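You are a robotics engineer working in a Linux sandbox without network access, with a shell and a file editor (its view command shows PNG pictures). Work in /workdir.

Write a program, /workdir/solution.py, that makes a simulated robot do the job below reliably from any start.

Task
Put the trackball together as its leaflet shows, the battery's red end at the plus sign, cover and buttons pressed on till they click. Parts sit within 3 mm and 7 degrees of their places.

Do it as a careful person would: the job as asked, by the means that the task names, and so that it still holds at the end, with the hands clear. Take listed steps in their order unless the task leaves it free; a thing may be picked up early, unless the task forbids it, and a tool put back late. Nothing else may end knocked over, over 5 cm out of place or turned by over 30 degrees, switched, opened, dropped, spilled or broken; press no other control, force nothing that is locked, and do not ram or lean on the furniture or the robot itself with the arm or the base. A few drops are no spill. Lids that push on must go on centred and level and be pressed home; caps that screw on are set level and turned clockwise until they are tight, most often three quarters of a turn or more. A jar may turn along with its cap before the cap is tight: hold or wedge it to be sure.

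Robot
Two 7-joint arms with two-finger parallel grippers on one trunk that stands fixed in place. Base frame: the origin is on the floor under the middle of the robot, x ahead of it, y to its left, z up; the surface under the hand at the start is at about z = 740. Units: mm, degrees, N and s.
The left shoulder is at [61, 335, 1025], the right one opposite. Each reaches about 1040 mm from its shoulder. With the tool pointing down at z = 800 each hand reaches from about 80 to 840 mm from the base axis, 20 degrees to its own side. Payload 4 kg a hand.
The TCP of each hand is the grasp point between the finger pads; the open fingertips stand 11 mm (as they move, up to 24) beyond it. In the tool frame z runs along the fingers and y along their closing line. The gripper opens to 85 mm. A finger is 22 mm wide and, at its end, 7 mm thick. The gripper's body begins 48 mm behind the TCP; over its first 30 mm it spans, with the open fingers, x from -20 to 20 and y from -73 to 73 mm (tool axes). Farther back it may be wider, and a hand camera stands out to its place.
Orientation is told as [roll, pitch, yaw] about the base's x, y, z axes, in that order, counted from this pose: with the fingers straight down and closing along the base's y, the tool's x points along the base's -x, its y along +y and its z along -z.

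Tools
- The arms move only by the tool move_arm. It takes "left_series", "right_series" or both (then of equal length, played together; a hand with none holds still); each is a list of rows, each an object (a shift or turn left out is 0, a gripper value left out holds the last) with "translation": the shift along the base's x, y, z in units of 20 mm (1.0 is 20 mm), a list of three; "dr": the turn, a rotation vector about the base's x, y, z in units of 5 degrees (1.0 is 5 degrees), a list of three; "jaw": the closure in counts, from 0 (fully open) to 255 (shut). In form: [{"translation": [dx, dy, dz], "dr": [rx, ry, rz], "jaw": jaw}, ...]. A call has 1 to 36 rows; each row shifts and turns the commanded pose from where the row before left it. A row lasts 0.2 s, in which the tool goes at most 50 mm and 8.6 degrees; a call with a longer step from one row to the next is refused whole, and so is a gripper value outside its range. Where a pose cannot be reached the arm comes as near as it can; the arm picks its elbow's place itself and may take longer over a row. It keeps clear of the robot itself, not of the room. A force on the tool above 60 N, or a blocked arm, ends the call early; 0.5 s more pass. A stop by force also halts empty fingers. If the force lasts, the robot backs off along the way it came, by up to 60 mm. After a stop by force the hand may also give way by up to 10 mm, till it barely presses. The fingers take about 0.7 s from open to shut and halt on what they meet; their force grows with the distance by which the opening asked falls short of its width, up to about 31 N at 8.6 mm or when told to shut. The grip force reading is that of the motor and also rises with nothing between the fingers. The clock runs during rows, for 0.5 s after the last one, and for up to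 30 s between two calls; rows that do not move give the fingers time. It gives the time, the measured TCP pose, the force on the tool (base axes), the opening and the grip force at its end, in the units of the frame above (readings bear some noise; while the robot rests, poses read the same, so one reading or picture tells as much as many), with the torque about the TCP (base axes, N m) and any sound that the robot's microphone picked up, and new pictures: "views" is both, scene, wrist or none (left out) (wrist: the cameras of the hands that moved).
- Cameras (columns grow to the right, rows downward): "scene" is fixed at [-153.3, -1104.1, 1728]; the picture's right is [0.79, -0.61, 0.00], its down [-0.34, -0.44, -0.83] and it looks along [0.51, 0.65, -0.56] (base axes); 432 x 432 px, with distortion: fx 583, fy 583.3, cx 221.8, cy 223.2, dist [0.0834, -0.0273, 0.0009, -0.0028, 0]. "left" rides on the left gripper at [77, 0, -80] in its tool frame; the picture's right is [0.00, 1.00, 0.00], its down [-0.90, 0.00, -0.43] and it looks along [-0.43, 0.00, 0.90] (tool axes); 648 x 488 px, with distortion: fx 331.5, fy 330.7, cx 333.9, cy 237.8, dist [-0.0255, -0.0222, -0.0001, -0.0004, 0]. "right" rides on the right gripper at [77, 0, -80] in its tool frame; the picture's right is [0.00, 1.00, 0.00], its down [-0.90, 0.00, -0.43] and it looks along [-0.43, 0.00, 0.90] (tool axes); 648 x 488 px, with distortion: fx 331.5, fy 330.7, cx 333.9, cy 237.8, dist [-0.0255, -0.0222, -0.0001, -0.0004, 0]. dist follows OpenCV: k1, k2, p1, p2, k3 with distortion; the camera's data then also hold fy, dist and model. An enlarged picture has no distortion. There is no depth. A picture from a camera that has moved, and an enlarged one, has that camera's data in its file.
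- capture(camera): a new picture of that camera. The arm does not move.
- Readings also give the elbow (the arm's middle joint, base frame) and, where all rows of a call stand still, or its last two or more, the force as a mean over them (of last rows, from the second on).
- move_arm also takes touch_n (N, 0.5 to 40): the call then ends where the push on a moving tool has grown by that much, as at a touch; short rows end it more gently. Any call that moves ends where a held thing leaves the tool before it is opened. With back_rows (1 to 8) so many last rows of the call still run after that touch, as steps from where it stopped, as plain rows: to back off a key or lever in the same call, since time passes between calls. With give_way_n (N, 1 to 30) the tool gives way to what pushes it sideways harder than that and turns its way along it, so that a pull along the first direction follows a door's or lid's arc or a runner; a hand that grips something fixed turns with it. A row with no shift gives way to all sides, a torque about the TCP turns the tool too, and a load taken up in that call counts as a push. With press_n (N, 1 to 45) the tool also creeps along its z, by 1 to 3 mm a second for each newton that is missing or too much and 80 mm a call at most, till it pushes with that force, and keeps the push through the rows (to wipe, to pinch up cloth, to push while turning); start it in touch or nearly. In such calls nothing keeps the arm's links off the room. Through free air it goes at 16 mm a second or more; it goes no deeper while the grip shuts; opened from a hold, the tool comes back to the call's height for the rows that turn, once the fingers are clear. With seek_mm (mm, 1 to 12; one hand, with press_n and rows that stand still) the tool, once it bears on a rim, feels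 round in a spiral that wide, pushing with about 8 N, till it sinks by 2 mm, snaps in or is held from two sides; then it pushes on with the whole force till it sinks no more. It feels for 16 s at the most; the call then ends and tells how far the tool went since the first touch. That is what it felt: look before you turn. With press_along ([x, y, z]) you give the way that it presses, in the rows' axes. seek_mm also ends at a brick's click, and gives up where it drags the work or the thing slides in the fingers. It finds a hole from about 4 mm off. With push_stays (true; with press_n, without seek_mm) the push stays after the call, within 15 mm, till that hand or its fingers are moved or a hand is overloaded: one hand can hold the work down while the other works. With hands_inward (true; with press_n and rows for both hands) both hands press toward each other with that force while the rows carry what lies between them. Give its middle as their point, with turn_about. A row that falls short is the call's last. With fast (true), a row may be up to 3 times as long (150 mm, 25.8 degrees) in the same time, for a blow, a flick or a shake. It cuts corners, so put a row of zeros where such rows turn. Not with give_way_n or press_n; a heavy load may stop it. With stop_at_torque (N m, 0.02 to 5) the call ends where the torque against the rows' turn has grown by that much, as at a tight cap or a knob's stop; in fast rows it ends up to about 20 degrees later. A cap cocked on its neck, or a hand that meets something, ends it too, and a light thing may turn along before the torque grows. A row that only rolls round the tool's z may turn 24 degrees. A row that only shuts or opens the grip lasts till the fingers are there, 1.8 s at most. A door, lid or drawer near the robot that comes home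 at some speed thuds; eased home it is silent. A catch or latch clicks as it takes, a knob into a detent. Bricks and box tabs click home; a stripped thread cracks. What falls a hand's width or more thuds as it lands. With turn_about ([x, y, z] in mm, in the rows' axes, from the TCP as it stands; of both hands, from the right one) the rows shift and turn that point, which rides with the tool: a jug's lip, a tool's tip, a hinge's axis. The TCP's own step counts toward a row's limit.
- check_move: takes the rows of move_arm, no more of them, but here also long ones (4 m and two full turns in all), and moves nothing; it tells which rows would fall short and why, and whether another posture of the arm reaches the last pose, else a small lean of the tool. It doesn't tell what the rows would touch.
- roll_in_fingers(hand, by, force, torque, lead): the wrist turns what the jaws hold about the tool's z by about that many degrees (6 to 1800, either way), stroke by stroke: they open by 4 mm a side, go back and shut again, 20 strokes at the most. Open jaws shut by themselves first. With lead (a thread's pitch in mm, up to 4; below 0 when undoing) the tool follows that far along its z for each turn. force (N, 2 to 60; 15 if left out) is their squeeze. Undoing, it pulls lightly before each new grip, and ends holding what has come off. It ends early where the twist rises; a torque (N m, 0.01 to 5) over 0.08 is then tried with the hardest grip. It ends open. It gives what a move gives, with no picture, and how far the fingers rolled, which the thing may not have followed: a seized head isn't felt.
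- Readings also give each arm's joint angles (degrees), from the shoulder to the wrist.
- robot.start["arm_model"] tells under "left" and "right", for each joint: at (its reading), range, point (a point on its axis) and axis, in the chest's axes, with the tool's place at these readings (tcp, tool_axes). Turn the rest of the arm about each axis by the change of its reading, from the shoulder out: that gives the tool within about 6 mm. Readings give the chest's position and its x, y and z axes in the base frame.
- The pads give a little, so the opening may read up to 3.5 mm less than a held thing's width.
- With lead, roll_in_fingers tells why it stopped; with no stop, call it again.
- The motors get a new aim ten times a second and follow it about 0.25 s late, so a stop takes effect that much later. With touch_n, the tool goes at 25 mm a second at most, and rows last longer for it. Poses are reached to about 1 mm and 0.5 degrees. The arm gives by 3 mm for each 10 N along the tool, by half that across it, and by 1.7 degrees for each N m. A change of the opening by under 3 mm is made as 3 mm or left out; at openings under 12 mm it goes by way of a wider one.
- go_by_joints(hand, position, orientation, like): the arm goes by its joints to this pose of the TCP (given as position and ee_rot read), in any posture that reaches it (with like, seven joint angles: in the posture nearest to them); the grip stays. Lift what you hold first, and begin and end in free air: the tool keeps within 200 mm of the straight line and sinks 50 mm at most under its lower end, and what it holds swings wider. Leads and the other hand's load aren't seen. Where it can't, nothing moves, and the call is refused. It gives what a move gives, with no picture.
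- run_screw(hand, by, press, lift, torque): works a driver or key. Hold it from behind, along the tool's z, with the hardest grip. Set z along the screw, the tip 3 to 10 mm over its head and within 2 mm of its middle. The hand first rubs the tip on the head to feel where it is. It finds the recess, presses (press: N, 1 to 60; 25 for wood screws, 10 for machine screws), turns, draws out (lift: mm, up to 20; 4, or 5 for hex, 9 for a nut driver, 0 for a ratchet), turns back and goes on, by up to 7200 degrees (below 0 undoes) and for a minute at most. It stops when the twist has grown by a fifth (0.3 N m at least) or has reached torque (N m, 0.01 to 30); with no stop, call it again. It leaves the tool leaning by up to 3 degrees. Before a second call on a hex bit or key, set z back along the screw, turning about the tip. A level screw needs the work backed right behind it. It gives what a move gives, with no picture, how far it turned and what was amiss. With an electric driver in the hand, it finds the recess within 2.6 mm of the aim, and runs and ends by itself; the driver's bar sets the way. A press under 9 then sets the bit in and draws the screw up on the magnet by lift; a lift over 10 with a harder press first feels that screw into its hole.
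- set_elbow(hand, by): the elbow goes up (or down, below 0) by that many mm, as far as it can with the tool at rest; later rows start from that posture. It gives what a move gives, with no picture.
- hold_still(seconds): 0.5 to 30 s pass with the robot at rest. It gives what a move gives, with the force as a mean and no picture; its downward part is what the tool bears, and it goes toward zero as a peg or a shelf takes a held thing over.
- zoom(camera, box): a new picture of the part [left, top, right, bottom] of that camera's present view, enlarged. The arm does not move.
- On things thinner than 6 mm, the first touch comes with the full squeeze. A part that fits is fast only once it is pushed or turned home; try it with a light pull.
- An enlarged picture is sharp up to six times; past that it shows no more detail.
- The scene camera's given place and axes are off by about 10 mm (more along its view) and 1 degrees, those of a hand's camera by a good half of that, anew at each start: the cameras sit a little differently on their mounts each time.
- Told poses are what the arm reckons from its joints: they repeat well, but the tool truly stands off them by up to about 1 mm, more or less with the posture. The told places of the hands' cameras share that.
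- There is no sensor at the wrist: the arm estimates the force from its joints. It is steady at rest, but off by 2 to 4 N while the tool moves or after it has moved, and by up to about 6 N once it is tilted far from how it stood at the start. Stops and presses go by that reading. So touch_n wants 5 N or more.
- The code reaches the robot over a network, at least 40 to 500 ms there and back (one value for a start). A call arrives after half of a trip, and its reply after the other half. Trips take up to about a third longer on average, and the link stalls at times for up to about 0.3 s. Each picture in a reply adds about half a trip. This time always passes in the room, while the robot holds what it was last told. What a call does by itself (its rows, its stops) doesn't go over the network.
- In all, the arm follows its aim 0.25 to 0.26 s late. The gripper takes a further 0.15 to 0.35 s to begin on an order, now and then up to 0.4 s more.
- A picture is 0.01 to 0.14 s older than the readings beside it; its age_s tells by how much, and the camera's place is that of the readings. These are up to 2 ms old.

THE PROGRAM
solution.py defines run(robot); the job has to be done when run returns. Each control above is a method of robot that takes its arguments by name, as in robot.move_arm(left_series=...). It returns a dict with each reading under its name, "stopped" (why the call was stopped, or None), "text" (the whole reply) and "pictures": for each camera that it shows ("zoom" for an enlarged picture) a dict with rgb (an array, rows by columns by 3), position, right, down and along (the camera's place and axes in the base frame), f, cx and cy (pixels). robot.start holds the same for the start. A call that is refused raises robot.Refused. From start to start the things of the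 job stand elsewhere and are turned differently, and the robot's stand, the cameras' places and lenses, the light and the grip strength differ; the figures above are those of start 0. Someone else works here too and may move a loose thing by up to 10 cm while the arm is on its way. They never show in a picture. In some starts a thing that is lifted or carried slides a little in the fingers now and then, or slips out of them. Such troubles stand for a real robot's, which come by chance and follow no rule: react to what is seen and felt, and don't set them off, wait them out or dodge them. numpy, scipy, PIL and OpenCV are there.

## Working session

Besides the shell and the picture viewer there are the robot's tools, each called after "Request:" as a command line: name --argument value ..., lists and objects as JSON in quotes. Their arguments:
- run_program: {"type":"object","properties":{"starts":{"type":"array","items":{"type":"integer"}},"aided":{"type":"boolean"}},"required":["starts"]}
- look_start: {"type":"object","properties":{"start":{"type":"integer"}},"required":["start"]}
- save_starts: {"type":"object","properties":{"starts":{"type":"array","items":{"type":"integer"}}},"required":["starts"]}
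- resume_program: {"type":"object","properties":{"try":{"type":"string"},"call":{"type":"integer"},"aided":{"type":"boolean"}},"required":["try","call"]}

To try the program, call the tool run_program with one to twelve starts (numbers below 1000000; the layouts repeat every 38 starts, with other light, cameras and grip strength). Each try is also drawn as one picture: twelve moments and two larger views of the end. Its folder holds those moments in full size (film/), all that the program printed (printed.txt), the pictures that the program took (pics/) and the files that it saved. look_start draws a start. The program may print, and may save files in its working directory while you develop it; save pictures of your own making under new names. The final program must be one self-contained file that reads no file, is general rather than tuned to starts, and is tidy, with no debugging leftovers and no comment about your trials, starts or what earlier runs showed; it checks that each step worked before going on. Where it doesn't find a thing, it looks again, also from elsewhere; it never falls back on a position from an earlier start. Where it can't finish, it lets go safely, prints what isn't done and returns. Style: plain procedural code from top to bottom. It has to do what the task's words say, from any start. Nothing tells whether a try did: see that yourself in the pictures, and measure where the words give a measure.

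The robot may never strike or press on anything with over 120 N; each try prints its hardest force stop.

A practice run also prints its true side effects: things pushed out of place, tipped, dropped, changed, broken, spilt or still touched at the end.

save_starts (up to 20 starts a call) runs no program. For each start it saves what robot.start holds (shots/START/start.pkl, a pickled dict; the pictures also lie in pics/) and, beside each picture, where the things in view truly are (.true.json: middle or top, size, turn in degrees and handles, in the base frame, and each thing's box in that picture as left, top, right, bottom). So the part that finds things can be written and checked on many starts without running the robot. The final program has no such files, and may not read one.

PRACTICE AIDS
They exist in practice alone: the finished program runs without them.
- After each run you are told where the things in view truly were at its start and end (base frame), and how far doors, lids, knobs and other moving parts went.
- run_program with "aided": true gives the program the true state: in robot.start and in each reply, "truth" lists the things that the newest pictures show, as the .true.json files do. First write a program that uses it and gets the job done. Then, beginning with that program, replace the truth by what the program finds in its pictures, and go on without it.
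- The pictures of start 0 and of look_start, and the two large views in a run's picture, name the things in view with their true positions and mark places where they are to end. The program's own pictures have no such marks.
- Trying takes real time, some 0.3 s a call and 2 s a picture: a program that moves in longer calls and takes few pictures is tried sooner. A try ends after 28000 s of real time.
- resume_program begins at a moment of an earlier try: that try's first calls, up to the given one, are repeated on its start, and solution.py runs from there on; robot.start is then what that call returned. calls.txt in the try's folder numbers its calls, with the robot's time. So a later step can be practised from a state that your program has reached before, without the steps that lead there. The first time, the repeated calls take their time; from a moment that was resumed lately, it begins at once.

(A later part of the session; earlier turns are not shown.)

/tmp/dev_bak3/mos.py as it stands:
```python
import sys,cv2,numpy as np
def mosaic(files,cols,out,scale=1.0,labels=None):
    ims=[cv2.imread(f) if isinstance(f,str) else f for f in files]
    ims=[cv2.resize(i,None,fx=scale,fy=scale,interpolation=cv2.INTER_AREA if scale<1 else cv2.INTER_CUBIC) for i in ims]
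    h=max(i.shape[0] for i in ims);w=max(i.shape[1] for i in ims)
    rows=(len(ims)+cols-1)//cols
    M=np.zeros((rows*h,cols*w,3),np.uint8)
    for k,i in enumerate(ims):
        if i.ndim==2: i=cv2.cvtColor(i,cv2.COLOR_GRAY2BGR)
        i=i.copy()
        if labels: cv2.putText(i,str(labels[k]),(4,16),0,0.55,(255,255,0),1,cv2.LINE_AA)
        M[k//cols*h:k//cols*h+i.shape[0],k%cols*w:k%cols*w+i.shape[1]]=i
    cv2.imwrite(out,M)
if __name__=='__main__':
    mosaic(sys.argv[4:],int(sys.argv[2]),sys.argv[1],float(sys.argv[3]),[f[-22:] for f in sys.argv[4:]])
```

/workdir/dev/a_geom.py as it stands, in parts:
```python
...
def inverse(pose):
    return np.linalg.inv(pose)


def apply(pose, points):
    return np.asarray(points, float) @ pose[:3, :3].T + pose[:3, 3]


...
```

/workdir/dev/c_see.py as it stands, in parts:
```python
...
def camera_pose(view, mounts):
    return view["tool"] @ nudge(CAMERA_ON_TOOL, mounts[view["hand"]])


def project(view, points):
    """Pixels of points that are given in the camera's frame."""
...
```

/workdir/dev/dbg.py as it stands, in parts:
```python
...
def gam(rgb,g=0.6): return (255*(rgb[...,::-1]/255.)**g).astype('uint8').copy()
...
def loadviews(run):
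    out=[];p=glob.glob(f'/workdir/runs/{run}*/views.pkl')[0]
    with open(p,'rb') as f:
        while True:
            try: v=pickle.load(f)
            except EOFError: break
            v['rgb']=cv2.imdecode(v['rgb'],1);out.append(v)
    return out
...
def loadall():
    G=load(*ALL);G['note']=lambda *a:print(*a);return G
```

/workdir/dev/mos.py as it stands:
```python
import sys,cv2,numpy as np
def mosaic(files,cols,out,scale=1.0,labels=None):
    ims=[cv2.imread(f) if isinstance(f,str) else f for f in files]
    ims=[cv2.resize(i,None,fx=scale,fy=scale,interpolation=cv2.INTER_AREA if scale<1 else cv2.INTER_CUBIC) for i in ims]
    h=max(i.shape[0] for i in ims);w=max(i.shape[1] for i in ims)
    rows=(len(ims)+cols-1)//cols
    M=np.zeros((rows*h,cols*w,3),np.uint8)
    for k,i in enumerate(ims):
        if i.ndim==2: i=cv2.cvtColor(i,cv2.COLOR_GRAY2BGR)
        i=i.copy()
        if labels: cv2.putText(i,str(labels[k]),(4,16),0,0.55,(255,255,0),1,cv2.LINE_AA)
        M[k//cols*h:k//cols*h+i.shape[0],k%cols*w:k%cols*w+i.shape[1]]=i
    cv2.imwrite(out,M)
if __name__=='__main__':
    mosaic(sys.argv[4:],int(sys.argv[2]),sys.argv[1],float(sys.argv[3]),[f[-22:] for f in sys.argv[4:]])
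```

Request:
run_program --starts '[48,52,100,109,105,24]'

```text
start 48: the program ran to its end; ended at 505 s after 271 calls; force stops 0; side effects: none; picture: runs/031_start48/film.png
truly, at the start (base frame, mm): trackball base middle [630.0, 94.0, 754.0], turned -92.0 degrees; sensor board middle [508.0, 123.0, 745.0], turned 138.0 degrees; blue battery middle [632.0, 205.0, 747.0], turned 119.0 degrees; bearing cup middle [517.0, 216.0, 748.0], turned -17.0 degrees; trackball ball middle [689.0, -53.0, 766.0], turned -73.0 degrees; palm cover middle [514.0, -163.0, 752.0], turned -125.0 degrees; click button middle [567.0, -49.0, 750.0], turned 39.0 degrees; click button middle [601.0, -143.0, 750.0], turned 20.0 degrees; wax tin middle [551.0, 355.0, 758.0], turned -90.0 degrees; oil bottle middle [551.0, 428.0, 778.0], turned -90.0 degrees; polish bottle middle [551.0, 495.0, 793.0], turned -90.0 degrees; green damper box middle [546.0, -285.0, 758.0], turned -93.0 degrees; button holder middle [616.0, -77.0, 747.0], turned -93.0 degrees; red spring box middle [451.0, -285.0, 758.0], turned -85.0 degrees; ball stand middle [689.0, -53.0, 744.0], turned -73.0 degrees; yellow switch box middle [356.0, -285.0, 758.0], turned -98.0 degrees
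truly, at the end (base frame, mm): trackball base middle [630.0, 94.0, 754.0], turned -92.0 degrees; sensor board middle [657.0, 93.0, 755.0], turned -92.0 degrees; bearing cup middle [656.0, 94.0, 769.0], turned 43.0 degrees; trackball ball middle [656.0, 94.0, 782.0], turned -73.0 degrees; palm cover middle [587.0, 96.0, 763.0], turned -92.0 degrees; click button middle [654.0, 141.0, 763.0], turned 88.0 degrees; click button middle [651.0, 47.0, 763.0], turned 88.0 degrees; teal keycap box middle [346.0, -395.0, 758.0], turned -86.0 degrees; purple cable box middle [441.0, -395.0, 758.0], turned -96.0 degrees; polish bottle middle [551.0, 495.0, 793.0], turned -90.0 degrees; brown carton left bottom flap middle [341.0, -575.0, 748.0], turned to 0.0 degrees (shut 90.0, open 0.0); brown carton left wall middle [426.0, -575.0, 748.0], turned to 2.0 degrees (shut 90.0, open 0.0); oil bottle middle [551.0, 428.0, 778.0], turned -90.0 degrees; orange stabiliser box middle [536.0, -395.0, 758.0], turned -87.0 degrees; brown carton front bottom flap middle [337.0, -610.0, 742.0], turned to 0.0 degrees (shut 90.0, open 0.0); brown carton middle [426.0, -610.0, 742.0], turned -90.0 degrees
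truly, parts that move: brown carton left bottom flap turns from 90 (shut) to 0 (open) degrees: 0 at the start, 0 to 0 on the way, 0 at the end; brown carton left wall turns from 90 (shut) to 0 (open) degrees: 2 at the start, 2 to 2 on the way, 2 at the end; brown carton front bottom flap turns from 90 (shut) to 0 (open) degrees: 0 at the start, 0 to 0 on the way, 0 at the end; brown carton left top flap turns from 90 (shut) to 0 (open) degrees: 0 at the start, 0 to 0 on the way, 0 at the end
283.9 SETBACK ['button']
412.5 SETBACK ['button']
The trackball is assembled.

start 52: the program ran to its end; ended at 1029 s after 450 calls; force stops 0; side effects: none; picture: runs/031_start52/film.png
truly, at the start (base frame, mm): trackball base middle [666.0, 14.0, 754.0], turned -87.0 degrees; sensor board middle [683.0, 202.0, 745.0], turned -5.0 degrees; blue battery middle [700.0, 137.0, 751.0], turned -68.0 degrees; bearing cup middle [575.0, 128.0, 748.0], turned -85.0 degrees; trackball ball middle [765.0, -49.0, 762.0], turned 99.0 degrees; palm cover middle [569.0, -138.0, 752.0], turned -70.0 degrees; click button middle [653.0, -92.0, 758.0], turned -84.0 degrees; click button middle [658.0, -136.0, 758.0], turned -84.0 degrees; yellow switch box middle [406.0, -335.0, 758.0], turned -98.0 degrees; red spring box middle [501.0, -335.0, 758.0], turned -85.0 degrees; button holder middle [656.0, -114.0, 747.0], turned -84.0 degrees; green damper box middle [596.0, -335.0, 758.0], turned -93.0 degrees; wax tin middle [601.0, 305.0, 758.0], turned -90.0 degrees; oil bottle middle [601.0, 378.0, 778.0], turned -90.0 degrees; card cradle middle [700.0, 137.0, 744.0], turned -68.0 degrees; teal keycap box middle [396.0, -445.0, 758.0], turned -86.0 degrees
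truly, at the end (base frame, mm): trackball base middle [656.0, 12.0, 754.0], turned -92.0 degrees; sensor board middle [682.0, 10.0, 755.0], turned 88.0 degrees; bearing cup middle [682.0, 11.0, 769.0], turned 12.0 degrees; trackball ball middle [682.0, 11.0, 782.0], turned 129.0 degrees; palm cover middle [613.0, 14.0, 763.0], turned 88.0 degrees; click button middle [680.0, 58.0, 763.0], turned -92.0 degrees; click button middle [676.0, -36.0, 763.0], turned -92.0 degrees; teal keycap box middle [396.0, -445.0, 758.0], turned -86.0 degrees; purple cable box middle [491.0, -445.0, 758.0], turned -96.0 degrees; yellow switch box middle [406.0, -335.0, 758.0], turned -98.0 degrees; brown carton left bottom flap middle [391.0, -625.0, 748.0], turned to 0.0 degrees (shut 90.0, open 0.0); red spring box middle [501.0, -335.0, 758.0], turned -85.0 degrees; polish bottle middle [601.0, 445.0, 793.0], turned -90.0 degrees; brown carton left wall middle [476.0, -625.0, 748.0], turned to 2.0 degrees (shut 90.0, open 0.0); orange stabiliser box middle [586.0, -445.0, 758.0], turned -87.0 degrees; brown carton front bottom flap middle [387.0, -660.0, 742.0], turned to 0.0 degrees (shut 90.0, open 0.0)
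truly, parts that move: brown carton left bottom flap turns from 90 (shut) to 0 (open) degrees: 0 at the start, 0 to 0 on the way, 0 at the end; brown carton left wall turns from 90 (shut) to 0 (open) degrees: 2 at the start, 2 to 2 on the way, 2 at the end; brown carton left top flap turns from 90 (shut) to 0 (open) degrees: 0 at the start, 0 to 0 on the way, 0 at the end; brown carton front bottom flap turns from 90 (shut) to 0 (open) degrees: 0 at the start, 0 to 0 on the way, 0 at the end
399.0 SETBACK ['button']
508.0 SETBACK ['button']
608.1 SETBACK ['button']
658.2 SETBACK ['button']
707.9 SETBACK ['button']
770.8 SETBACK ['button']
804.2 SETBACK ['button']
The trackball is assembled.

start 100: the program ran to its end; ended at 416 s after 251 calls; force stops 0; side effects: none; picture: runs/031_start100/film.png
truly, at the start (base frame, mm): trackball base middle [628.0, -59.0, 754.0], turned 82.0 degrees; sensor board middle [572.0, 123.0, 745.0], turned 118.0 degrees; blue battery middle [738.0, 125.0, 747.0], turned 172.0 degrees; bearing cup middle [662.0, 73.0, 748.0], turned -97.0 degrees; trackball ball middle [736.0, -292.0, 762.0], turned -3.0 degrees; palm cover middle [549.0, -296.0, 752.0], turned 77.0 degrees; click button middle [620.0, -191.0, 757.0], turned -47.0 degrees; click button middle [629.0, -310.0, 751.0], turned -9.0 degrees; wax tin middle [601.0, 205.0, 758.0], turned -90.0 degrees; oil bottle middle [601.0, 278.0, 778.0], turned -90.0 degrees; polish bottle middle [601.0, 345.0, 793.0], turned -90.0 degrees; card cradle middle [741.0, 50.0, 744.0], turned -90.0 degrees; yellow switch box middle [406.0, -435.0, 758.0], turned -98.0 degrees; button holder middle [619.0, -233.0, 747.0], turned -93.0 degrees; red spring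 box middle [501.0, -435.0, 758.0], turned -85.0 degrees; care box middle [801.0, 265.0, 755.0], turned -90.0 degrees
truly, at the end (base frame, mm): trackball base middle [627.0, -58.0, 754.0], turned 81.0 degrees; sensor board middle [602.0, -53.0, 755.0], turned 81.0 degrees; blue battery middle [670.0, -64.0, 757.0], turned 81.0 degrees; bearing cup middle [601.0, -53.0, 769.0], turned 58.0 degrees; trackball ball middle [601.0, -53.0, 782.0], turned 3.0 degrees; palm cover middle [669.0, -64.0, 763.0], turned 81.0 degrees; click button middle [598.0, -101.0, 763.0], turned -99.0 degrees; click button middle [612.0, -8.0, 763.0], turned 81.0 degrees; yellow switch box middle [406.0, -435.0, 758.0], turned -98.0 degrees; teal keycap box middle [396.0, -545.0, 758.0], turned -86.0 degrees; red spring box middle [501.0, -435.0, 758.0], turned -85.0 degrees; purple cable box middle [491.0, -545.0, 758.0], turned -96.0 degrees; polish bottle middle [601.0, 345.0, 793.0], turned -90.0 degrees; green damper box middle [596.0, -435.0, 758.0], turned -93.0 degrees; orange stabiliser box middle [586.0, -545.0, 758.0], turned -87.0 degrees; brown carton left bottom flap middle [391.0, -725.0, 748.0], turned to 0.0 degrees (shut 90.0, open 0.0)
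truly, parts that move: brown carton left bottom flap turns from 90 (shut) to 0 (open) degrees: 0 at the start, 0 to 0 on the way, 0 at the end
The trackball is assembled.

start 109: the program ran to its end; ended at 369 s after 255 calls; force stops 0; side effects: none; picture: runs/031_start109/film.png
truly, at the start (base frame, mm): trackball base middle [701.0, 48.0, 754.0], turned -90.0 degrees; sensor board middle [556.0, 88.0, 745.0], turned 71.0 degrees; blue battery middle [663.0, 227.0, 747.0], turned -26.0 degrees; bearing cup middle [678.0, 161.0, 748.0], turned -95.0 degrees; trackball ball middle [733.0, -83.0, 766.0], turned -82.0 degrees; palm cover middle [577.0, -10.0, 752.0], turned 107.0 degrees; click button middle [662.0, -97.0, 758.0], turned -89.0 degrees; click button middle [561.0, -114.0, 751.0], turned -146.0 degrees; wax tin middle [601.0, 305.0, 758.0], turned -90.0 degrees; oil bottle middle [601.0, 378.0, 778.0], turned -90.0 degrees; card cradle middle [741.0, 150.0, 744.0], turned -90.0 degrees; polish bottle middle [601.0, 445.0, 793.0], turned -90.0 degrees; yellow switch box middle [406.0, -335.0, 758.0], turned -98.0 degrees; red spring box middle [501.0, -335.0, 758.0], turned -85.0 degrees; button holder middle [663.0, -119.0, 747.0], turned -89.0 degrees; green damper box middle [596.0, -335.0, 758.0], turned -93.0 degrees
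truly, at the end (base frame, mm): trackball base middle [702.0, 48.0, 754.0], turned -90.0 degrees; sensor board middle [727.0, 47.0, 755.0], turned 90.0 degrees; bearing cup middle [728.0, 48.0, 769.0], turned 55.0 degrees; trackball ball middle [728.0, 48.0, 782.0], turned -82.0 degrees; palm cover middle [659.0, 48.0, 763.0], turned -90.0 degrees; click button middle [723.0, 1.0, 763.0], turned -91.0 degrees; click button middle [724.0, 95.0, 763.0], turned -90.0 degrees; teal keycap box middle [396.0, -445.0, 758.0], turned -86.0 degrees; purple cable box middle [491.0, -445.0, 758.0], turned -96.0 degrees; yellow switch box middle [406.0, -335.0, 758.0], turned -98.0 degrees; brown carton left bottom flap middle [391.0, -625.0, 748.0], turned to 0.0 degrees (shut 90.0, open 0.0); red spring box middle [501.0, -335.0, 758.0], turned -85.0 degrees; polish bottle middle [601.0, 445.0, 793.0], turned -90.0 degrees; brown carton left wall middle [476.0, -625.0, 748.0], turned to 2.0 degrees (shut 90.0, open 0.0); orange stabiliser box middle [586.0, -445.0, 758.0], turned -87.0 degrees; brown carton front bottom flap middle [387.0, -660.0, 742.0], turned to 0.0 degrees (shut 90.0, open 0.0)
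truly, parts that move: brown carton left bottom flap turns from 90 (shut) to 0 (open) degrees: 0 at the start, 0 to 0 on the way, 0 at the end; brown carton left wall turns from 90 (shut) to 0 (open) degrees: 2 at the start, 2 to 2 on the way, 2 at the end; brown carton front bottom flap turns from 90 (shut) to 0 (open) degrees: 0 at the start, 0 to 0 on the way, 0 at the end
The trackball is assembled.

start 105: the program ran to its end; ended at 364 s after 235 calls; force stops 0; side effects: none; picture: runs/031_start105/film.png
truly, at the start (base frame, mm): trackball base middle [512.0, -5.0, 754.0], turned 175.0 degrees; sensor board middle [493.0, -161.0, 745.0], turned -97.0 degrees; blue battery middle [561.0, 108.0, 747.0], turned -23.0 degrees; bearing cup middle [575.0, 171.0, 748.0], turned 87.0 degrees; trackball ball middle [632.0, -75.0, 762.0], turned -68.0 degrees; palm cover middle [480.0, -249.0, 752.0], turned -139.0 degrees; click button middle [561.0, -163.0, 758.0], turned -90.0 degrees; click button middle [561.0, -207.0, 758.0], turned -90.0 degrees; wax tin middle [501.0, 255.0, 758.0], turned -90.0 degrees; oil bottle middle [501.0, 328.0, 778.0], turned -90.0 degrees; button holder middle [561.0, -185.0, 747.0], turned -90.0 degrees; card cradle middle [641.0, 100.0, 744.0], turned -90.0 degrees; polish bottle middle [501.0, 395.0, 793.0], turned -90.0 degrees; ball stand middle [631.0, -185.0, 744.0], turned -90.0 degrees; green damper box middle [496.0, -385.0, 758.0], turned -93.0 degrees; red spring box middle [401.0, -385.0, 758.0], turned -85.0 degrees
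truly, at the end (base frame, mm): trackball base middle [512.0, -5.0, 754.0], turned 175.0 degrees; sensor board middle [510.0, -31.0, 755.0], turned -4.0 degrees; blue battery middle [516.0, 38.0, 757.0], turned 175.0 degrees; bearing cup middle [510.0, -31.0, 769.0], turned -19.0 degrees; trackball ball middle [510.0, -31.0, 782.0], turned 4.0 degrees; palm cover middle [516.0, 38.0, 763.0], turned -5.0 degrees; click button middle [463.0, -23.0, 763.0], turned -5.0 degrees; click button middle [557.0, -31.0, 763.0], turned -4.0 degrees; purple cable box middle [391.0, -495.0, 758.0], turned -96.0 degrees; polish bottle middle [501.0, 395.0, 793.0], turned -90.0 degrees; teal keycap box middle [296.0, -495.0, 758.0], turned -86.0 degrees; red spring box middle [401.0, -385.0, 758.0], turned -85.0 degrees; orange stabiliser box middle [486.0, -495.0, 758.0], turned -87.0 degrees; yellow switch box middle [306.0, -385.0, 758.0], turned -98.0 degrees; green damper box middle [496.0, -385.0, 758.0], turned -93.0 degrees; oil bottle middle [501.0, 328.0, 778.0], turned -90.0 degrees
truly, parts that move: brown carton left wall turns from 90 (shut) to 0 (open) degrees: 2 at the start, 2 to 2 on the way, 2 at the end
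The trackball is assembled.

start 24: the program ran to its end; ended at 570 s after 292 calls; force stops 0; side effects: none; picture: runs/031_start24/film.png
truly, at the start (base frame, mm): trackball base middle [628.0, -59.0, 754.0], turned 82.0 degrees; sensor board middle [572.0, 123.0, 745.0], turned 118.0 degrees; blue battery middle [738.0, 125.0, 747.0], turned 172.0 degrees; bearing cup middle [662.0, 73.0, 748.0], turned -97.0 degrees; trackball ball middle [736.0, -292.0, 762.0], turned -3.0 degrees; palm cover middle [549.0, -296.0, 752.0], turned 77.0 degrees; click button middle [620.0, -191.0, 757.0], turned -47.0 degrees; click button middle [629.0, -310.0, 751.0], turned -9.0 degrees; wax tin middle [601.0, 205.0, 758.0], turned -90.0 degrees; oil bottle middle [601.0, 278.0, 778.0], turned -90.0 degrees; polish bottle middle [601.0, 345.0, 793.0], turned -90.0 degrees; card cradle middle [741.0, 50.0, 744.0], turned -90.0 degrees; red spring box middle [501.0, -435.0, 758.0], turned -85.0 degrees; button holder middle [619.0, -233.0, 747.0], turned -93.0 degrees; yellow switch box middle [406.0, -435.0, 758.0], turned -98.0 degrees; green damper box middle [596.0, -435.0, 758.0], turned -93.0 degrees
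truly, at the end (base frame, mm): trackball base middle [628.0, -58.0, 754.0], turned 82.0 degrees; sensor board middle [603.0, -55.0, 755.0], turned 81.0 degrees; blue battery middle [671.0, -65.0, 757.0], turned 82.0 degrees; bearing cup middle [603.0, -54.0, 769.0], turned 121.0 degrees; trackball ball middle [603.0, -54.0, 782.0], turned -26.0 degrees; palm cover middle [671.0, -65.0, 763.0], turned 82.0 degrees; click button middle [613.0, -9.0, 763.0], turned -98.0 degrees; click button middle [600.0, -102.0, 763.0], turned 82.0 degrees; yellow switch box middle [406.0, -435.0, 758.0], turned -98.0 degrees; teal keycap box middle [396.0, -545.0, 758.0], turned -86.0 degrees; red spring box middle [501.0, -435.0, 758.0], turned -85.0 degrees; purple cable box middle [491.0, -545.0, 758.0], turned -96.0 degrees; green damper box middle [596.0, -435.0, 758.0], turned -93.0 degrees; orange stabiliser box middle [586.0, -545.0, 758.0], turned -87.0 degrees; brown carton left bottom flap middle [391.0, -725.0, 748.0], turned to 0.0 degrees (shut 90.0, open 0.0); oil bottle middle [601.0, 278.0, 778.0], turned -90.0 degrees
truly, parts that move: brown carton left bottom flap turns from 90 (shut) to 0 (open) degrees: 0 at the start, 0 to 0 on the way, 0 at the end
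177.8 SETBACK ['cup']
259.3 SETBACK ['cup']
The trackball is assembled.
```

```bash
cd /workdir/dev && cat > n2.sh <<'EOF'
#!/bin/bash
# notes of a run between two times, without the routine lines
awk -v a=$2 -v b=$3 '$1>=a && $1<=b' /workdir/runs/$1/notes.txt | grep -vE "candidate|held first|    above|  closed " | grep -vE "^ *[0-9.]+ v[0-9]+ (base|   (sensor|battery|cup|cover|ball))" | sed -E 's/ other \[.*//; s/\[move_arm\] .."?stopped in row ([0-9]+).{14}(.{28}).*/STOP \1 \2/; s/ +/ /g; s/^ //' | cut -c1-${4:-150}
EOF
chmod +x n2.sh; ./n2.sh 031_start52 270 560 | head -90
```

```text
277.7 v52 base [ 0.35 0.32 -0.07 0.01 0.01 -0.09] 0.90 256
277.7 v52 inspect cover 1.00 [[1.08 1.08]] 
277.7 v52 still cup 0.84 (0.5727608095585622, 0.6055940749165803)
277.7 v52 PLAN button right 52 [96.7 -0. 0. ] [92.8 -0. 0. ] [ 0. -0. 31.8] 3.10 False
294.8 v53 track button 1 [ 0.13 -0.44 0. -0.91 -2.11 -0.19] 0.99 [-0.6 0.15 -0. 0.91 2.1 -0.2 ] 0.91
297.4 v54 track button 1 [-0.19 -0.14 0.21 0.04 -0.2 -0.22] 0.87 [-0.05 0.1 -0.21 -0.04 0.2 0.1 ] 0.87
297.4 v54 track button 2 [ 0. 0.18 -0.02 0.58 0.5 0.09] 0.87 [ 0.12 -0.15 0.02 -0.58 -0.5 -0.06] 0.87
297.4 v54 pick at [ 657.46 -135.71 747. ] 6.22 open 66 
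302.3 v54 down [-0.01 0.05 0.89 -0.08 -0.06 0.12]
304.8 v55 grip [-0.33 0.17 -0.04 0.01 -0.04 -0.02] 0.76 
310.3 v56 held [ 0.13 0.03 -0.56 -0.01 -0.03 0.06] 0.91 
310.3 v57 base [-0.79 -0.52 0.02 0.01 -0. -0.11] 0.67 68
313.5 v58 held [ 0.14 0. -0.43 -0.01 -0.02 0.05] 0.78 
313.5 v59 base [ 0.08 -0.01 -0.02 0. 0.01 0.01] 0.63 51
318.2 v59 STOP 3 the force on the tool chang
318.2 v59 lowered (0, 0) [-0.02 -0.11 0.76] fall 0.00 [ 0.9 -0.1 4.1]
329.6 v61 base [-0.01 0.06 -0.01 0. 0.01 0.13] 0.92 190
329.6 v61 inspect button 0.90 [[ 2.82 1.8 ] [93.59 1.8 ]] 
329.6 v61 still cup 0.91 (1.0099980134287272, 2.257705142539059)
337.5 v61 press [-0.1 0.1 0.8] [ 0.32 0.07 -1.86]
338.9 v61 press [-1.5 -1.1 5.1] [ 0.72 -0.33 -2.36]
340.3 v61 press [-3. -3.1 7.9] [ 0.82 -1.93 -3.96]
341.7 v61 press [-5.2 -3.9 13.1] [ 1.32 -1.83 -4.86]
343.1 v61 press [-6.3 -4. 18. ] [ 1.32 -1.83 -5.06]
344.5 v61 press [-5.5 -3.6 21.9] [ 1.22 -1.83 -5.06]
345.9 v61 press [-5.5 -4.1 24.2] [ 1.12 -1.83 -5.16]
347.4 v61 press [-5.9 -3.8 26.4] [ 1.12 -1.93 -5.16]
348.8 v61 press [-6.5 -4.7 29.6] [ 1.12 -1.93 -5.26]
350.2 v61 press [-4.7 -4. 31.5] [ 0.92 -2.03 -5.26]
351.6 v61 press [-5.2 -3.7 34.9] [ 0.92 -2.13 -5.26]
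359.4 v61 press [-0.5 -0.9 1.9] [ 0.25 0.22 -1.27]
360.8 v61 press [ 0.1 -0.9 3. ] [ 0.65 -0.08 -4.17]
362.2 v61 press [-0.5 -1.3 7.4] [ 0.85 -0.08 -4.67]
363.6 v61 press [ 1.2 -0.6 11.3] [ 2.75 -0.08 -4.27]
365.0 v61 press [ 0.8 -1.7 16.4] [ 3.25 0.12 -4.57]
366.4 v61 press [-0.4 -2.4 19.9] [ 3.45 0.32 -4.67]
367.8 v61 press [-1.4 -2.2 24.3] [ 4.25 0.52 -4.87]
369.2 v61 press [-1.5 -2.9 27.4] [ 4.85 0.62 -4.97]
370.6 v61 press [ 6.6 -0.4 25. ] [10.25 0.52 -5.47]
372.0 v61 press [ 6. -1.9 28.9] [12.05 0.62 -5.87]
373.4 v61 press [ 5.1 -2.2 31.3] [12.65 0.52 -6.07]
374.8 v61 press [ 6.5 -0.8 31.7] [14.15 0.82 -7.77]
376.2 v61 press [ 7.6 -0.1 32. ] [15.55 1.12 -8.97]
377.6 v61 press [ 8.7 -0.8 31.6] [ 17.75 1.42 -11.07]
379.1 v61 press [11.3 0.6 29.5] [ 20.55 1.52 -13.87]
386.9 v61 press [-1.7 0.5 0.1] [-0.38 0.46 -0.35]
388.4 v61 press [-2. 0.1 3.9] [ 0.52 0.66 -2.05]
389.8 v61 press [-2.6 0.3 9.2] [ 0.62 0.66 -2.25]
391.2 v61 [move_arm] ['heard: snap']
391.2 v61 press [-4.9 -0.7 12.8] [ 0.42 0.46 -3.25]
399.0 v63 base [-8.81 0.26 0.07 -0.01 0.01 -4.84] 0.53 110
399.0 v63 SETBACK ['button']
436.9 v72 base [-0.15 0.3 0.29 0.01 -0.01 0.15] 0.77 880
436.9 v72 button [652.43 -91.75 747. ] 6.11 up [-0. -0. 1.]
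436.9 v72 button [703.73 474.24 765.59] 1.43 up [-0.02 0.89 -0.46]
436.9 v72 PLAN button right 20 [-173.89 -0. 0.03] [177.9 -0. 0. ] [ 0. 0. 39.34] 4.89 False
473.8 v73 track button 1 [ 0.97 -0.06 0.2 -0.36 -1.89 0.12] 0.92 [-0.56 0.15 -0.2 0.38 1.89 0.13] 0.91
476.5 v74 track button 1 [ 0.25 -0.17 0.73 0.55 -0.55 -0.53] 0.89 [-0.44 -0.21 -0.73 -0.55 0.56 0. ] 0.89
476.5 v74 track button 2 [ 0.48 0.06 0.65 -0.05 -0.8 0.06] 0.94 [-0.36 0. -0.65 0.05 0.8 -0.04] 0.94
476.5 v74 pick at [652.77 -91.98 747. ] 5.85 open 34 
481.3 v74 down [ 0.53 -0.22 0.87 0.06 -0.14 -0.15]
483.9 v75 grip [-0.56 0.16 -0.05 0. -0.1 0. ] 0.95 
488.7 v76 held [ 0.04 0.01 -0.23 0. -0.01 0.05] 0.74 
488.7 v77 base [-1.95 0.24 0.08 0.01 -0. -0.18] 0.76 61
491.9 v77 MISS right [ -0.36 -0.55 -10.1 -0.22 0.27 0.08] [ 30.4 64.5 15.7 41.5 -14.8 75.1 -22.1]
493.3 v77 MISS right [-0.76 -0.95 -9.9 -0.11 0.57 -0.02] [ 30.6 64.5 15.8 41.6 -14.6 74.8 -22.1]
494.7 v77 MISS right [-1.76 -1.45 -8.2 -0.11 0.47 -0.12] [ 30.5 65. 15.7 40.7 -14.6 75.2 -22.2]
494.7 v77 set down [ 576. -128. 740.]
498.0 v77 MISS right [ 3.62 2.02 28.1 0.76 -0.52 0.46] [26.4 48.9 8.8 82. -7.9 50.4 14.1]
499.6 v78 held [-0.35 -0.21 -0.81 0.02 0.95 0.07] 0.98 
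504.2 v78 STOP 5 the force on the tool chang
508.0 v78 SETBACK ['button']
508.0 v78 PLAN button left 20 [-150.05 0.33 -0.02] [177.72 -0. 0. ] [ 0. 0. 39.34] 3.20 False
521.9 v79 track button 1 [ 1.8 1.63 1.73 -0.96 0.76 -0.04] 0.99 [ 0.08 0.23 -0.48 0.77 -0.48 0.01] 0.97
524.5 v80 track button 1 [ 0.99 0.13 1.25 0.26 -0.99 0.01] 0.98 [-0.8 -0.38 -1.25 -0.26 0.99 0. ] 0.98
524.5 v80 track button 2 [ 0.15 -0.1 0.32 -0.75 -0.56 -0.04] 0.97 [-0.26 0.2 -0.32 0.75 0.56 -0.04] 0.97
524.5 v80 pick at [ 577.92 -125.97 740. ] -150.15 open 34 
529.2 v80 down [ 0.03 -0.47 0.06 -0.03 -0.02 -0.27]
531.2 v81 grip [ 0.2 -0.03 -0.05 -0.01 -0.11 0.15] 0.98 
538.3 v82 held [ 0.13 0.03 -0.14 -0. -0.05 -0.04] 0.95 
538.3 v83 base [ 2.04 -0.43 0.03 0. 0. 0.36] 0.79 83
541.6 v84 held [ 0.11 -0.04 -0.1 -0. -0.07 -0.12] 0.98 
541.6 v85 base [ 0.3 -0.07 0.14 -0.01 0.01 -0.02] 0.79 66
545.8 v85 lowered (0, 0) [0.23 0.52 5.03] fall 5.50 [0.3 0.9 0.5]
555.0 v87 base [ 0.09 0.38 -0.07 0.02 -0.01 -0.22] 0.80 185
555.0 v87 inspect button 0.73 [[92.89 0.7 ] [ 2.24 0.7 ]] 
555.0 v87 still cup 0.84 (0.891025449272127, 0.11770670033732938)
```

```bash
cd /workdir/dev && cat > v8.py <<'EOF'
from dbg import *
# crops around the base: RUN [views] cols size [radius] [x y z of base frame]
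G=loadall();globals().update({k:v for k,v in G.items() if k[0]!='_'})
V=loadviews(sys.argv[1]);ks=eval(sys.argv[2]);size=int(sys.argv[4]);R=float(sys.argv[5]) if sys.argv[5:] else 90;P=[float(a) for a in sys.argv[6:9]] or [0,0,15]
ims=[]
for k in ks:
    v=V[k];c=apply(inverse(camera_pose(v,v['mounts'])),apply(v['base'],P));px=project(v,c);r=R*v['focal'][0]/c[2]
    M=np.array([[size/2/r,0,size/2-px[0]*size/2/r],[0,size/2/r,size/2-px[1]*size/2/r]])
    ims.append(cv2.warpAffine(gam(v['rgb'],0.6 if v['rgb'].mean()<110 else 0.9),M,(size,size),flags=cv2.INTER_CUBIC))
mosaic(ims,int(sys.argv[3]),'/tmp/a.png',1.0,[f"{k} t{V[k]['clock']}" for k in ks])
EOF
python3 v8.py 031_start52 "[56,57,58,59,60,61,62,76]" 4 420 75; grep -E " 3(2|3|4|5)[0-9]\.[0-9] s" ../runs/031_start52/calls.txt | tr '\n' ';'
```

```text
159 320.0 s move_arm;160 322.0 s move_arm;161 326.2 s move_arm;162 326.7 s capture;163 329.6 s move_arm;164 330.1 s capture;165 333.0 s move_arm;166 334.4 s move_arm;167 336.1 s move_arm;168 337.5 s move_arm;169 338.9 s move_arm;170 340.3 s move_arm;171 341.7 s move_arm;172 343.1 s move_arm;173 344.5 s move_arm;174 345.9 s move_arm;175 347.4 s move_arm;176 348.8 s move_arm;177 350.2 s move_arm;178 351.6 s move_arm;179 353.5 s move_arm;180 354.9 s move_arm;181 356.3 s move_arm;182 357.9 s move_arm;183 359.4 s move_arm;
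```

View /tmp/a.png

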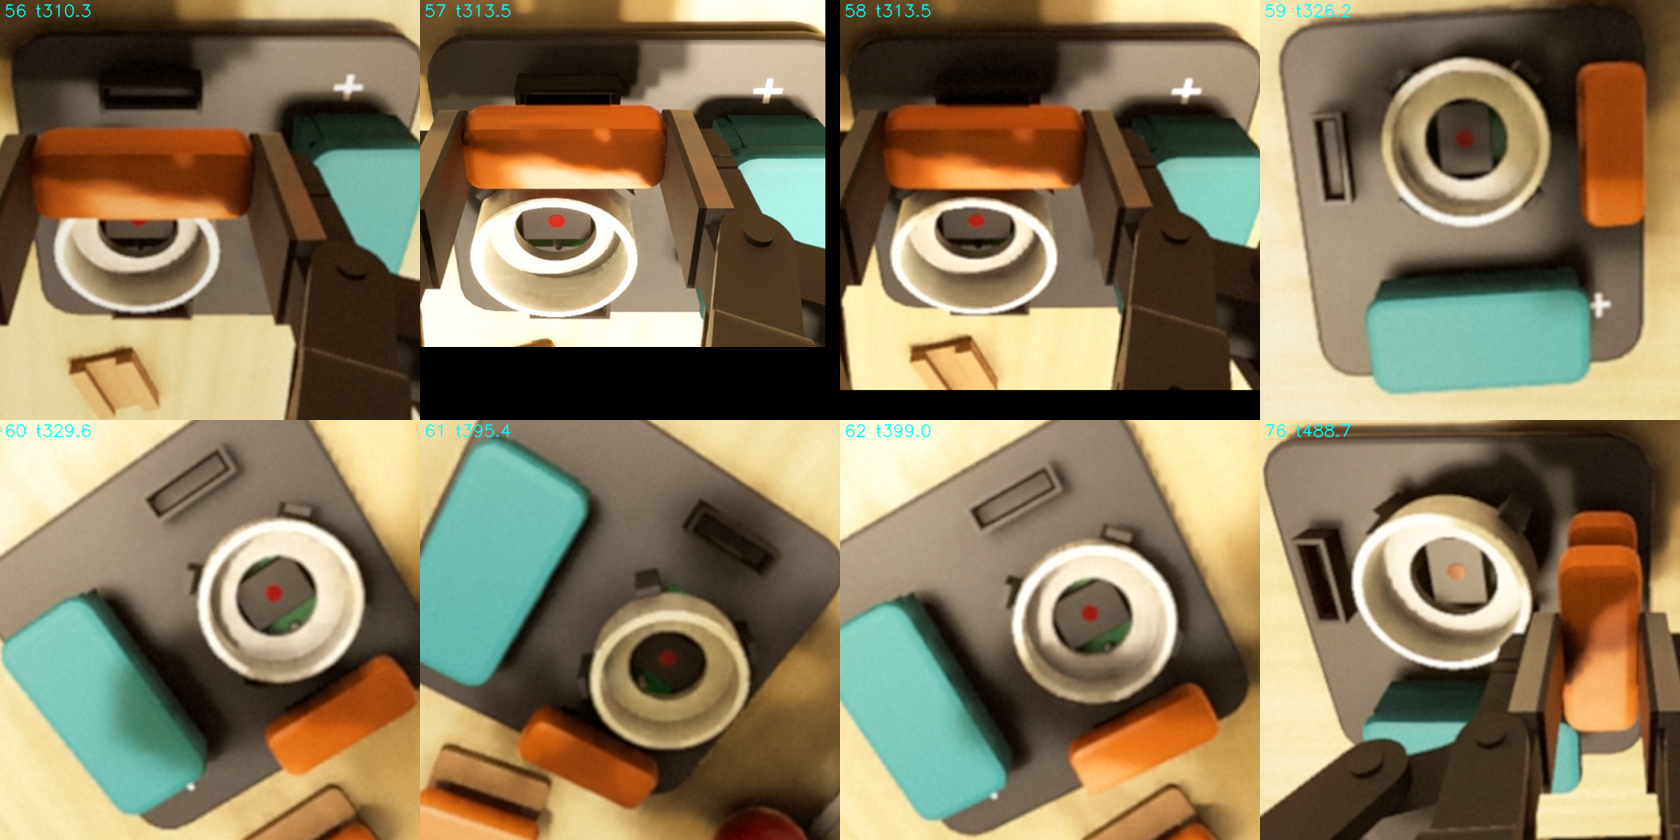

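```bash
cd /workdir/dev && ./n2.sh 031_start52 556 900 130 | grep -vE "track|still|grip|  *held|down " | head -48; grep -E "v1[0-9] +(candidate|  *(button|ball|cup|cover|sensor|battery))" ../runs/031_start52/notes.txt | cut -c1-110 | head -30
```

```text
563.2 v87 press [ 0.4 -0.4 1.3] [ 0.63 -0.08 -0.89]
564.6 v87 press [-0.8 0.2 5.2] [ 0.83 -0.18 -1.09]
566.1 v87 [move_arm] ['heard: snap']
566.1 v87 press [-1.5 0.7 9. ] [ 0.43 -0.38 -1.99]
573.6 v89 base [0.08 0.34 0.13 0.01 0.01 0.12] 0.90 232
573.6 v89 inspect button 0.68 [[93.06 3.62] [ 1.26 3.62]] 
573.6 v89 PLAN button left 52 [-88.88 13.54 -1.34] [-90. -14. -0.] [12.52 -0. 11.93] 20.26 True
608.1 v90 SETBACK ['button']
640.5 v96 base [ 0.29 -0.32 0.23 0.01 -0. -0.5 ] 0.68 498
640.5 v96 button [706.27 470.83 740.76] -0.88 up [0.03 0.19 0.98]
640.5 v96 PLAN button left 52 [89.15 -0.71 -1.72] [87.76 10. 0. ] [-2.78 -0. 31.55] 5.29 False
658.2 v97 SETBACK ['button']
685.7 v103 base [ 0.24 -0.36 0.07 0.02 -0.03 -0.48] 0.70 510
685.7 v103 button [706.39 470.82 740.71] -0.74 up [0.02 0.21 0.98]
685.7 v103 PLAN button left 52 [-90.69 2.31 1.24] [-92.18 -10. 0. ] [ 2.78 -0. 31.55] 5.31 False
707.9 v104 SETBACK ['button']
740.0 v110 base [ 0.16 -0.28 0.19 0.02 -0.01 -0.33] 0.74 536
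740.0 v110 button [706.21 471.31 740.66] -0.53 up [0.02 0.22 0.98]
740.0 v110 PLAN button left 52 [-90.48 2.62 1. ] [-92.17 -10. 0. ] [ 2.78 -0. 31.55] 5.33 False
770.8 v111 SETBACK ['button']
804.2 v117 base [ 0.25 -0.33 0.17 0.01 -0.03 -0.53] 0.72 525
804.2 v117 button [684.03 78.25 749.75] -1.65 up [0. 1. 0.]
804.2 v117 PLAN button
804.2 v117 SETBACK ['button']
  71.0 v14   candidate [683.42 202.52 739.2 ] [ 0.02 -0.01  1.  ] 0.89 454 0.79
  71.0 v14   candidate [700.66 137.87 749.61] [-0.03  0.05  1.  ] 0.90 374 0.74
  71.0 v14   candidate [700.67 137.87 749.58] [-0.03  0.05  1.  ] 0.90 373 0.46
  71.0 v14   candidate [698.33 143.58 749.71] [-0.01 -0.03  1.  ] 0.50 210 0.43
  71.0 v14   candidate [575.05 129.32 739.93] [0.   0.03 1.  ] 0.70 303 0.67
  71.0 v14   candidate [ 569.46 -136.92  739.22] [-0.   -0.04  1.  ] 0.81 402 0.87
  71.0 v14   candidate [ 387.55 -458.56  768.24] [ 0.02  0.06 -1.  ] 0.66 71 0.60
  71.0 v14   candidate [ 386.27 -437.51  768.17] [-0.02  0.03 -1.  ] 0.63 67 0.48
  71.0 v14   candidate [ 577.31 -155.66  765.86] [ 0.11 -0.11 -0.99] 0.41 203 0.38
  71.0 v14   candidate [ 588.08 -418.26  754.24] [-0.02  0.95 -0.3 ] 0.51 115 0.52
  71.0 v14   candidate [706.45 471.28 739.28] [0.04 0.2  0.98] 0.68 116 0.51
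  71.0 v14   candidate [727.84 471.12 739.46] [0.03 0.19 0.98] 0.63 116 0.49
  71.0 v14   candidate [652.91 -91.66 746.58] [-0.01 -0.02  1.  ] 0.67 282 0.42
  71.0 v14   candidate [745.77 470.79 739.7 ] [0.04 0.17 0.98] 0.64 99 0.38
  71.0 v14   candidate [ 657.8  -134.19  745.92] [-0.01  0.08  1.  ] 0.74 320 0.38
  71.0 v14   candidate [690.32 469.11 740.93] [-0.04  0.12  0.99] 0.45 73 0.31
  71.0 v14   candidate [652.96 -85.61 746.95] [0.04 0.38 0.93] 0.62 293 0.48
  71.0 v14   candidate [ 657.44 -131.43  746.19] [-0.01  0.24  0.97] 0.70 321 0.47
  71.0 v14   candidate [692.   276.48 732.42] [0.07 0.14 0.99] 0.43 147 0.33
  71.0 v14   candidate [ 581.57 -418.52  754.7 ] [ 0.02 -0.95 -0.31] 0.51 111 0.53
  71.0 v14   candidate [704.07 474.07 766.28] [-0.02  0.88 -0.47] 0.69 144 0.51
  71.0 v14   candidate [591.86 388.5  774.55] [-0.07  0.1   0.99] 0.47 68 0.26
  71.0 v14   candidate [604.59 310.36 761.08] [0.   0.01 1.  ] 0.44 54 0.77
  71.0 v14   candidate [766.   -48.37 760.74] [-0.01  0.01  1.  ] 0.65 113 0.75
  71.0 v14   candidate [766.24 -48.22 760.65] [-0.07  0.14  0.99] 0.66 115 0.75
  71.0 v14   candidate [602.46 303.86 769.5 ] [ 0.03 -0.06  1.  ] 0.44 52 0.82
  71.0 v14    sensor [683.39 202.53 740.  ] -5.13 up [ 0. -0.  1.]
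  71.0 v14    battery [700.66 137.87 751.1 ] -67.30 up [-0. -0.  1.]
  71.0 v14    cup [575.05 128.98 740.  ] 0.09 up [0. 0. 1.]
  71.0 v14    cover [ 568.69 -137.17  740.  ] 110.11 up [-0. -0.  1.]
```

```bash
cd /workdir/dev && ./n2.sh 031_start24 140 340 130 | grep -vE "track|down " | head -48; ./n2.sh 031_start48 240 480 130 | grep -E "PLAN|SETB|MISS|STOP|lowered|set down|inspect"
```

```text
142.6 v27 held [ 0.04 -0.1 -0.14 0.02 -0.01 -0.15] 1.00 
142.6 v28 base [ 0.24 -0.51 0.02 -0.01 0.01 -0.07] 0.63 66
144.8 v29 held [ 0.07 -0.11 -0.2 0.01 -0.02 -0.12] 0.96 
144.8 v30 base [ 0.03 -0.22 0.04 -0.01 0.02 -0.01] 0.65 70
149.7 v30 lowered (0, 0) [ 0.47 0.25 -1. ] fall 0.00 [0.3 1.5 1.2]
158.1 v32 base [-0.31 0.52 -0.41 0. 0.02 0.15] 0.89 349
158.1 v32 inspect battery 0.93 [[0.87 4.67]] 
158.1 v32 still sensor 0.76 (0.6322975461266094, 0.6364941437994903)
158.1 v32 PLAN cup left 52 [-150.06 0. -0. ] [81.64 -0. 0. ] [ 0. 0. 24.8] 0.00 False
165.0 v34 pick at [660.62 72.49 740. ] -0.76 open 66 
171.3 v35 grip [ 0.12 0.08 0.04 -0. -0.08 0. ] 0.74 
173.3 v35 STOP 5 the held thing left the tool
177.8 v35 SETBACK ['cup']
212.8 v44 base [-0.09 0.13 -0.28 -0.01 0.04 -0.04] 0.83 1403
212.8 v44 button [ 629.83 -310.96 740. ] 81.75 up [ 0. -0. 1.]
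212.8 v44 button [ 628.13 -197.9 749.35] 45.92 up [ 0.08 -0.63 0.77]
212.8 v44 PLAN cup left 52 [29.09 -0. -0. ] [81.62 -0. 0. ] [ 0. 0. 24.8] 0.00 False
247.8 v46 pick at [662.08 72.55 740. ] 178.40 open 66 
254.1 v47 grip [ 0.19 0.08 0.01 0. -0.06 0.01] 0.86 
256.5 v47 STOP 4 the held thing left the tool
259.3 v47 SETBACK ['cup']
295.3 v56 base [-0.09 0.12 -0.06 0.04 0.02 0.01] 0.84 1418
295.3 v56 button [ 629.86 -310.74 740. ] 82.06 up [ 0. -0. 1.]
295.3 v56 button [ 619.56 -191.17 747. ] 42.41 up [-0. 0. 1.]
295.3 v56 PLAN cup left 52 [-149.71 0. 0. ] [81.74 -0. 0. ] [ 0. 0. 24.8] 0.00 False
323.4 v58 pick at [658.9 70.6 740. ] -0.78 open 66 
329.6 v59 grip [0.16 0. 0.1 0. 0. 0. ] 0.77 
336.7 v60 held [ 0. 0.08 -0.19 -0.01 -0.05 0. ] 0.65 
336.7 v61 base [-0.16 0.5 -0.1 0. 0.01 -0.29] 0.82 72
339.0 v62 held [-0.01 0.08 -0.15 -0. -0.04 0. ] 0.69 
339.0 v63 base [-0.08 0.4 -0.11 0. 0.01 -0.36] 0.72 63
273.9 v54 MISS right [ 14.04 49.55 -0.63 12.53 23.66 -124.15] [ 28.1 75.5 -4.2 19.1 -175.2 -97.5 -175.1]
274.8 v54 MISS right [ 13.14 49.85 -1.03 12.67 23.67 -123.64] [ 28. 75.6 -4.2 18.7 -175.3 -97.7 -175.5]
275.6 v54 MISS right [ 12.64 50.25 -0.93 12.09 23.84 -123.56] [ 27.8 75.9 -4.4 17.9 -175.5 -98.3 -175.2]
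275.6 v54 set down [512. 16. 740.]
276.5 v54 MISS right [-126.62 19.61 -5.93 11.68 23.88 -121.96] [ 27.8 75.9 -4.4 18. -175.5 -98.3 -175.2]
277.4 v54 MISS right [-127.42 20.01 -6.13 11.58 23.2 -121.58] [ 27.9 77.5 -4.3 14.5 -175.5 -100.7 -175.5]
278.2 v54 MISS right [-127.42 20.01 -5.83 11.58 23.2 -121.58] [ 27.9 77.5 -4.3 14.5 -175.5 -100.6 -175.5]
280.8 v54 STOP 10 the force on the tool chang
283.9 v54 SETBACK ['button']
283.9 v54 PLAN button left 52 [-146.75 11.25 -0.68] [ 88.37 -10. 0. ] [-0.22 -0. 31.55] 4.50 False
295.8 v54 MISS right [ -61.26 -176.16 18.7 -11.59 22.59 -151.46] [ -55.8 48. -94.6 92.7 -149. -83.5 59.6]
300.7 v54 MISS right [-21.56 -60.16 0.3 6.73 0.85 71.94] [ -53.1 60.1 -118.7 96.3 -125.1 -117.4 175.3]
301.5 v54 MISS right [-20.76 -61.06 0.9 6.83 0.87 71.54] [ -53. 60.1 -118.8 96.5 -125.1 -117.3 175.4]
337.8 v61 STOP 3 the force on the tool change
337.8 v61 lowered (0, 0) [-0.51 -0.43 1.74] fall 0.00 [0.4 0.9 1.5]
345.8 v63 inspect button 0.98 [[ 1.18 4.72] [94.22 4.72]] 
358.8 v65 inspect button 0.96 [[ 0.23 5.61] [94.21 5.61]] 
358.8 v65 PLAN button left 52 [-149.65 7. 0. ] [90. 7. -0.] [18.88 -0. 19.75] 18.62 True
402.0 v68 set down [512. -72. 753.]
409.4 v69 STOP 5 the force on the tool change
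412.5 v69 SETBACK ['button']
412.5 v69 PLAN button left 52 [-90.3 -42.27 0.32] [88.21 48. 0. ] [-8.89 0. 28.5 ] 12.39 False
441.4 v76 lowered (0, 0) [-0.28 -0.22 0.5 ] fall 0.00 [-0.4 0.4 2.3]
450.0 v78 inspect button 1.00 [[93.98 3.13] [ 1.1 3.13]] 
464.2 v80 inspect button 0.85 [[95.01 2.17] [ 1.89 2.17]] 
464.2 v80 PLAN ball right 44 [-150. 5. 0.] [-151.84 5. 0. ] [-0. 0. 16.14] 1.26 False
```

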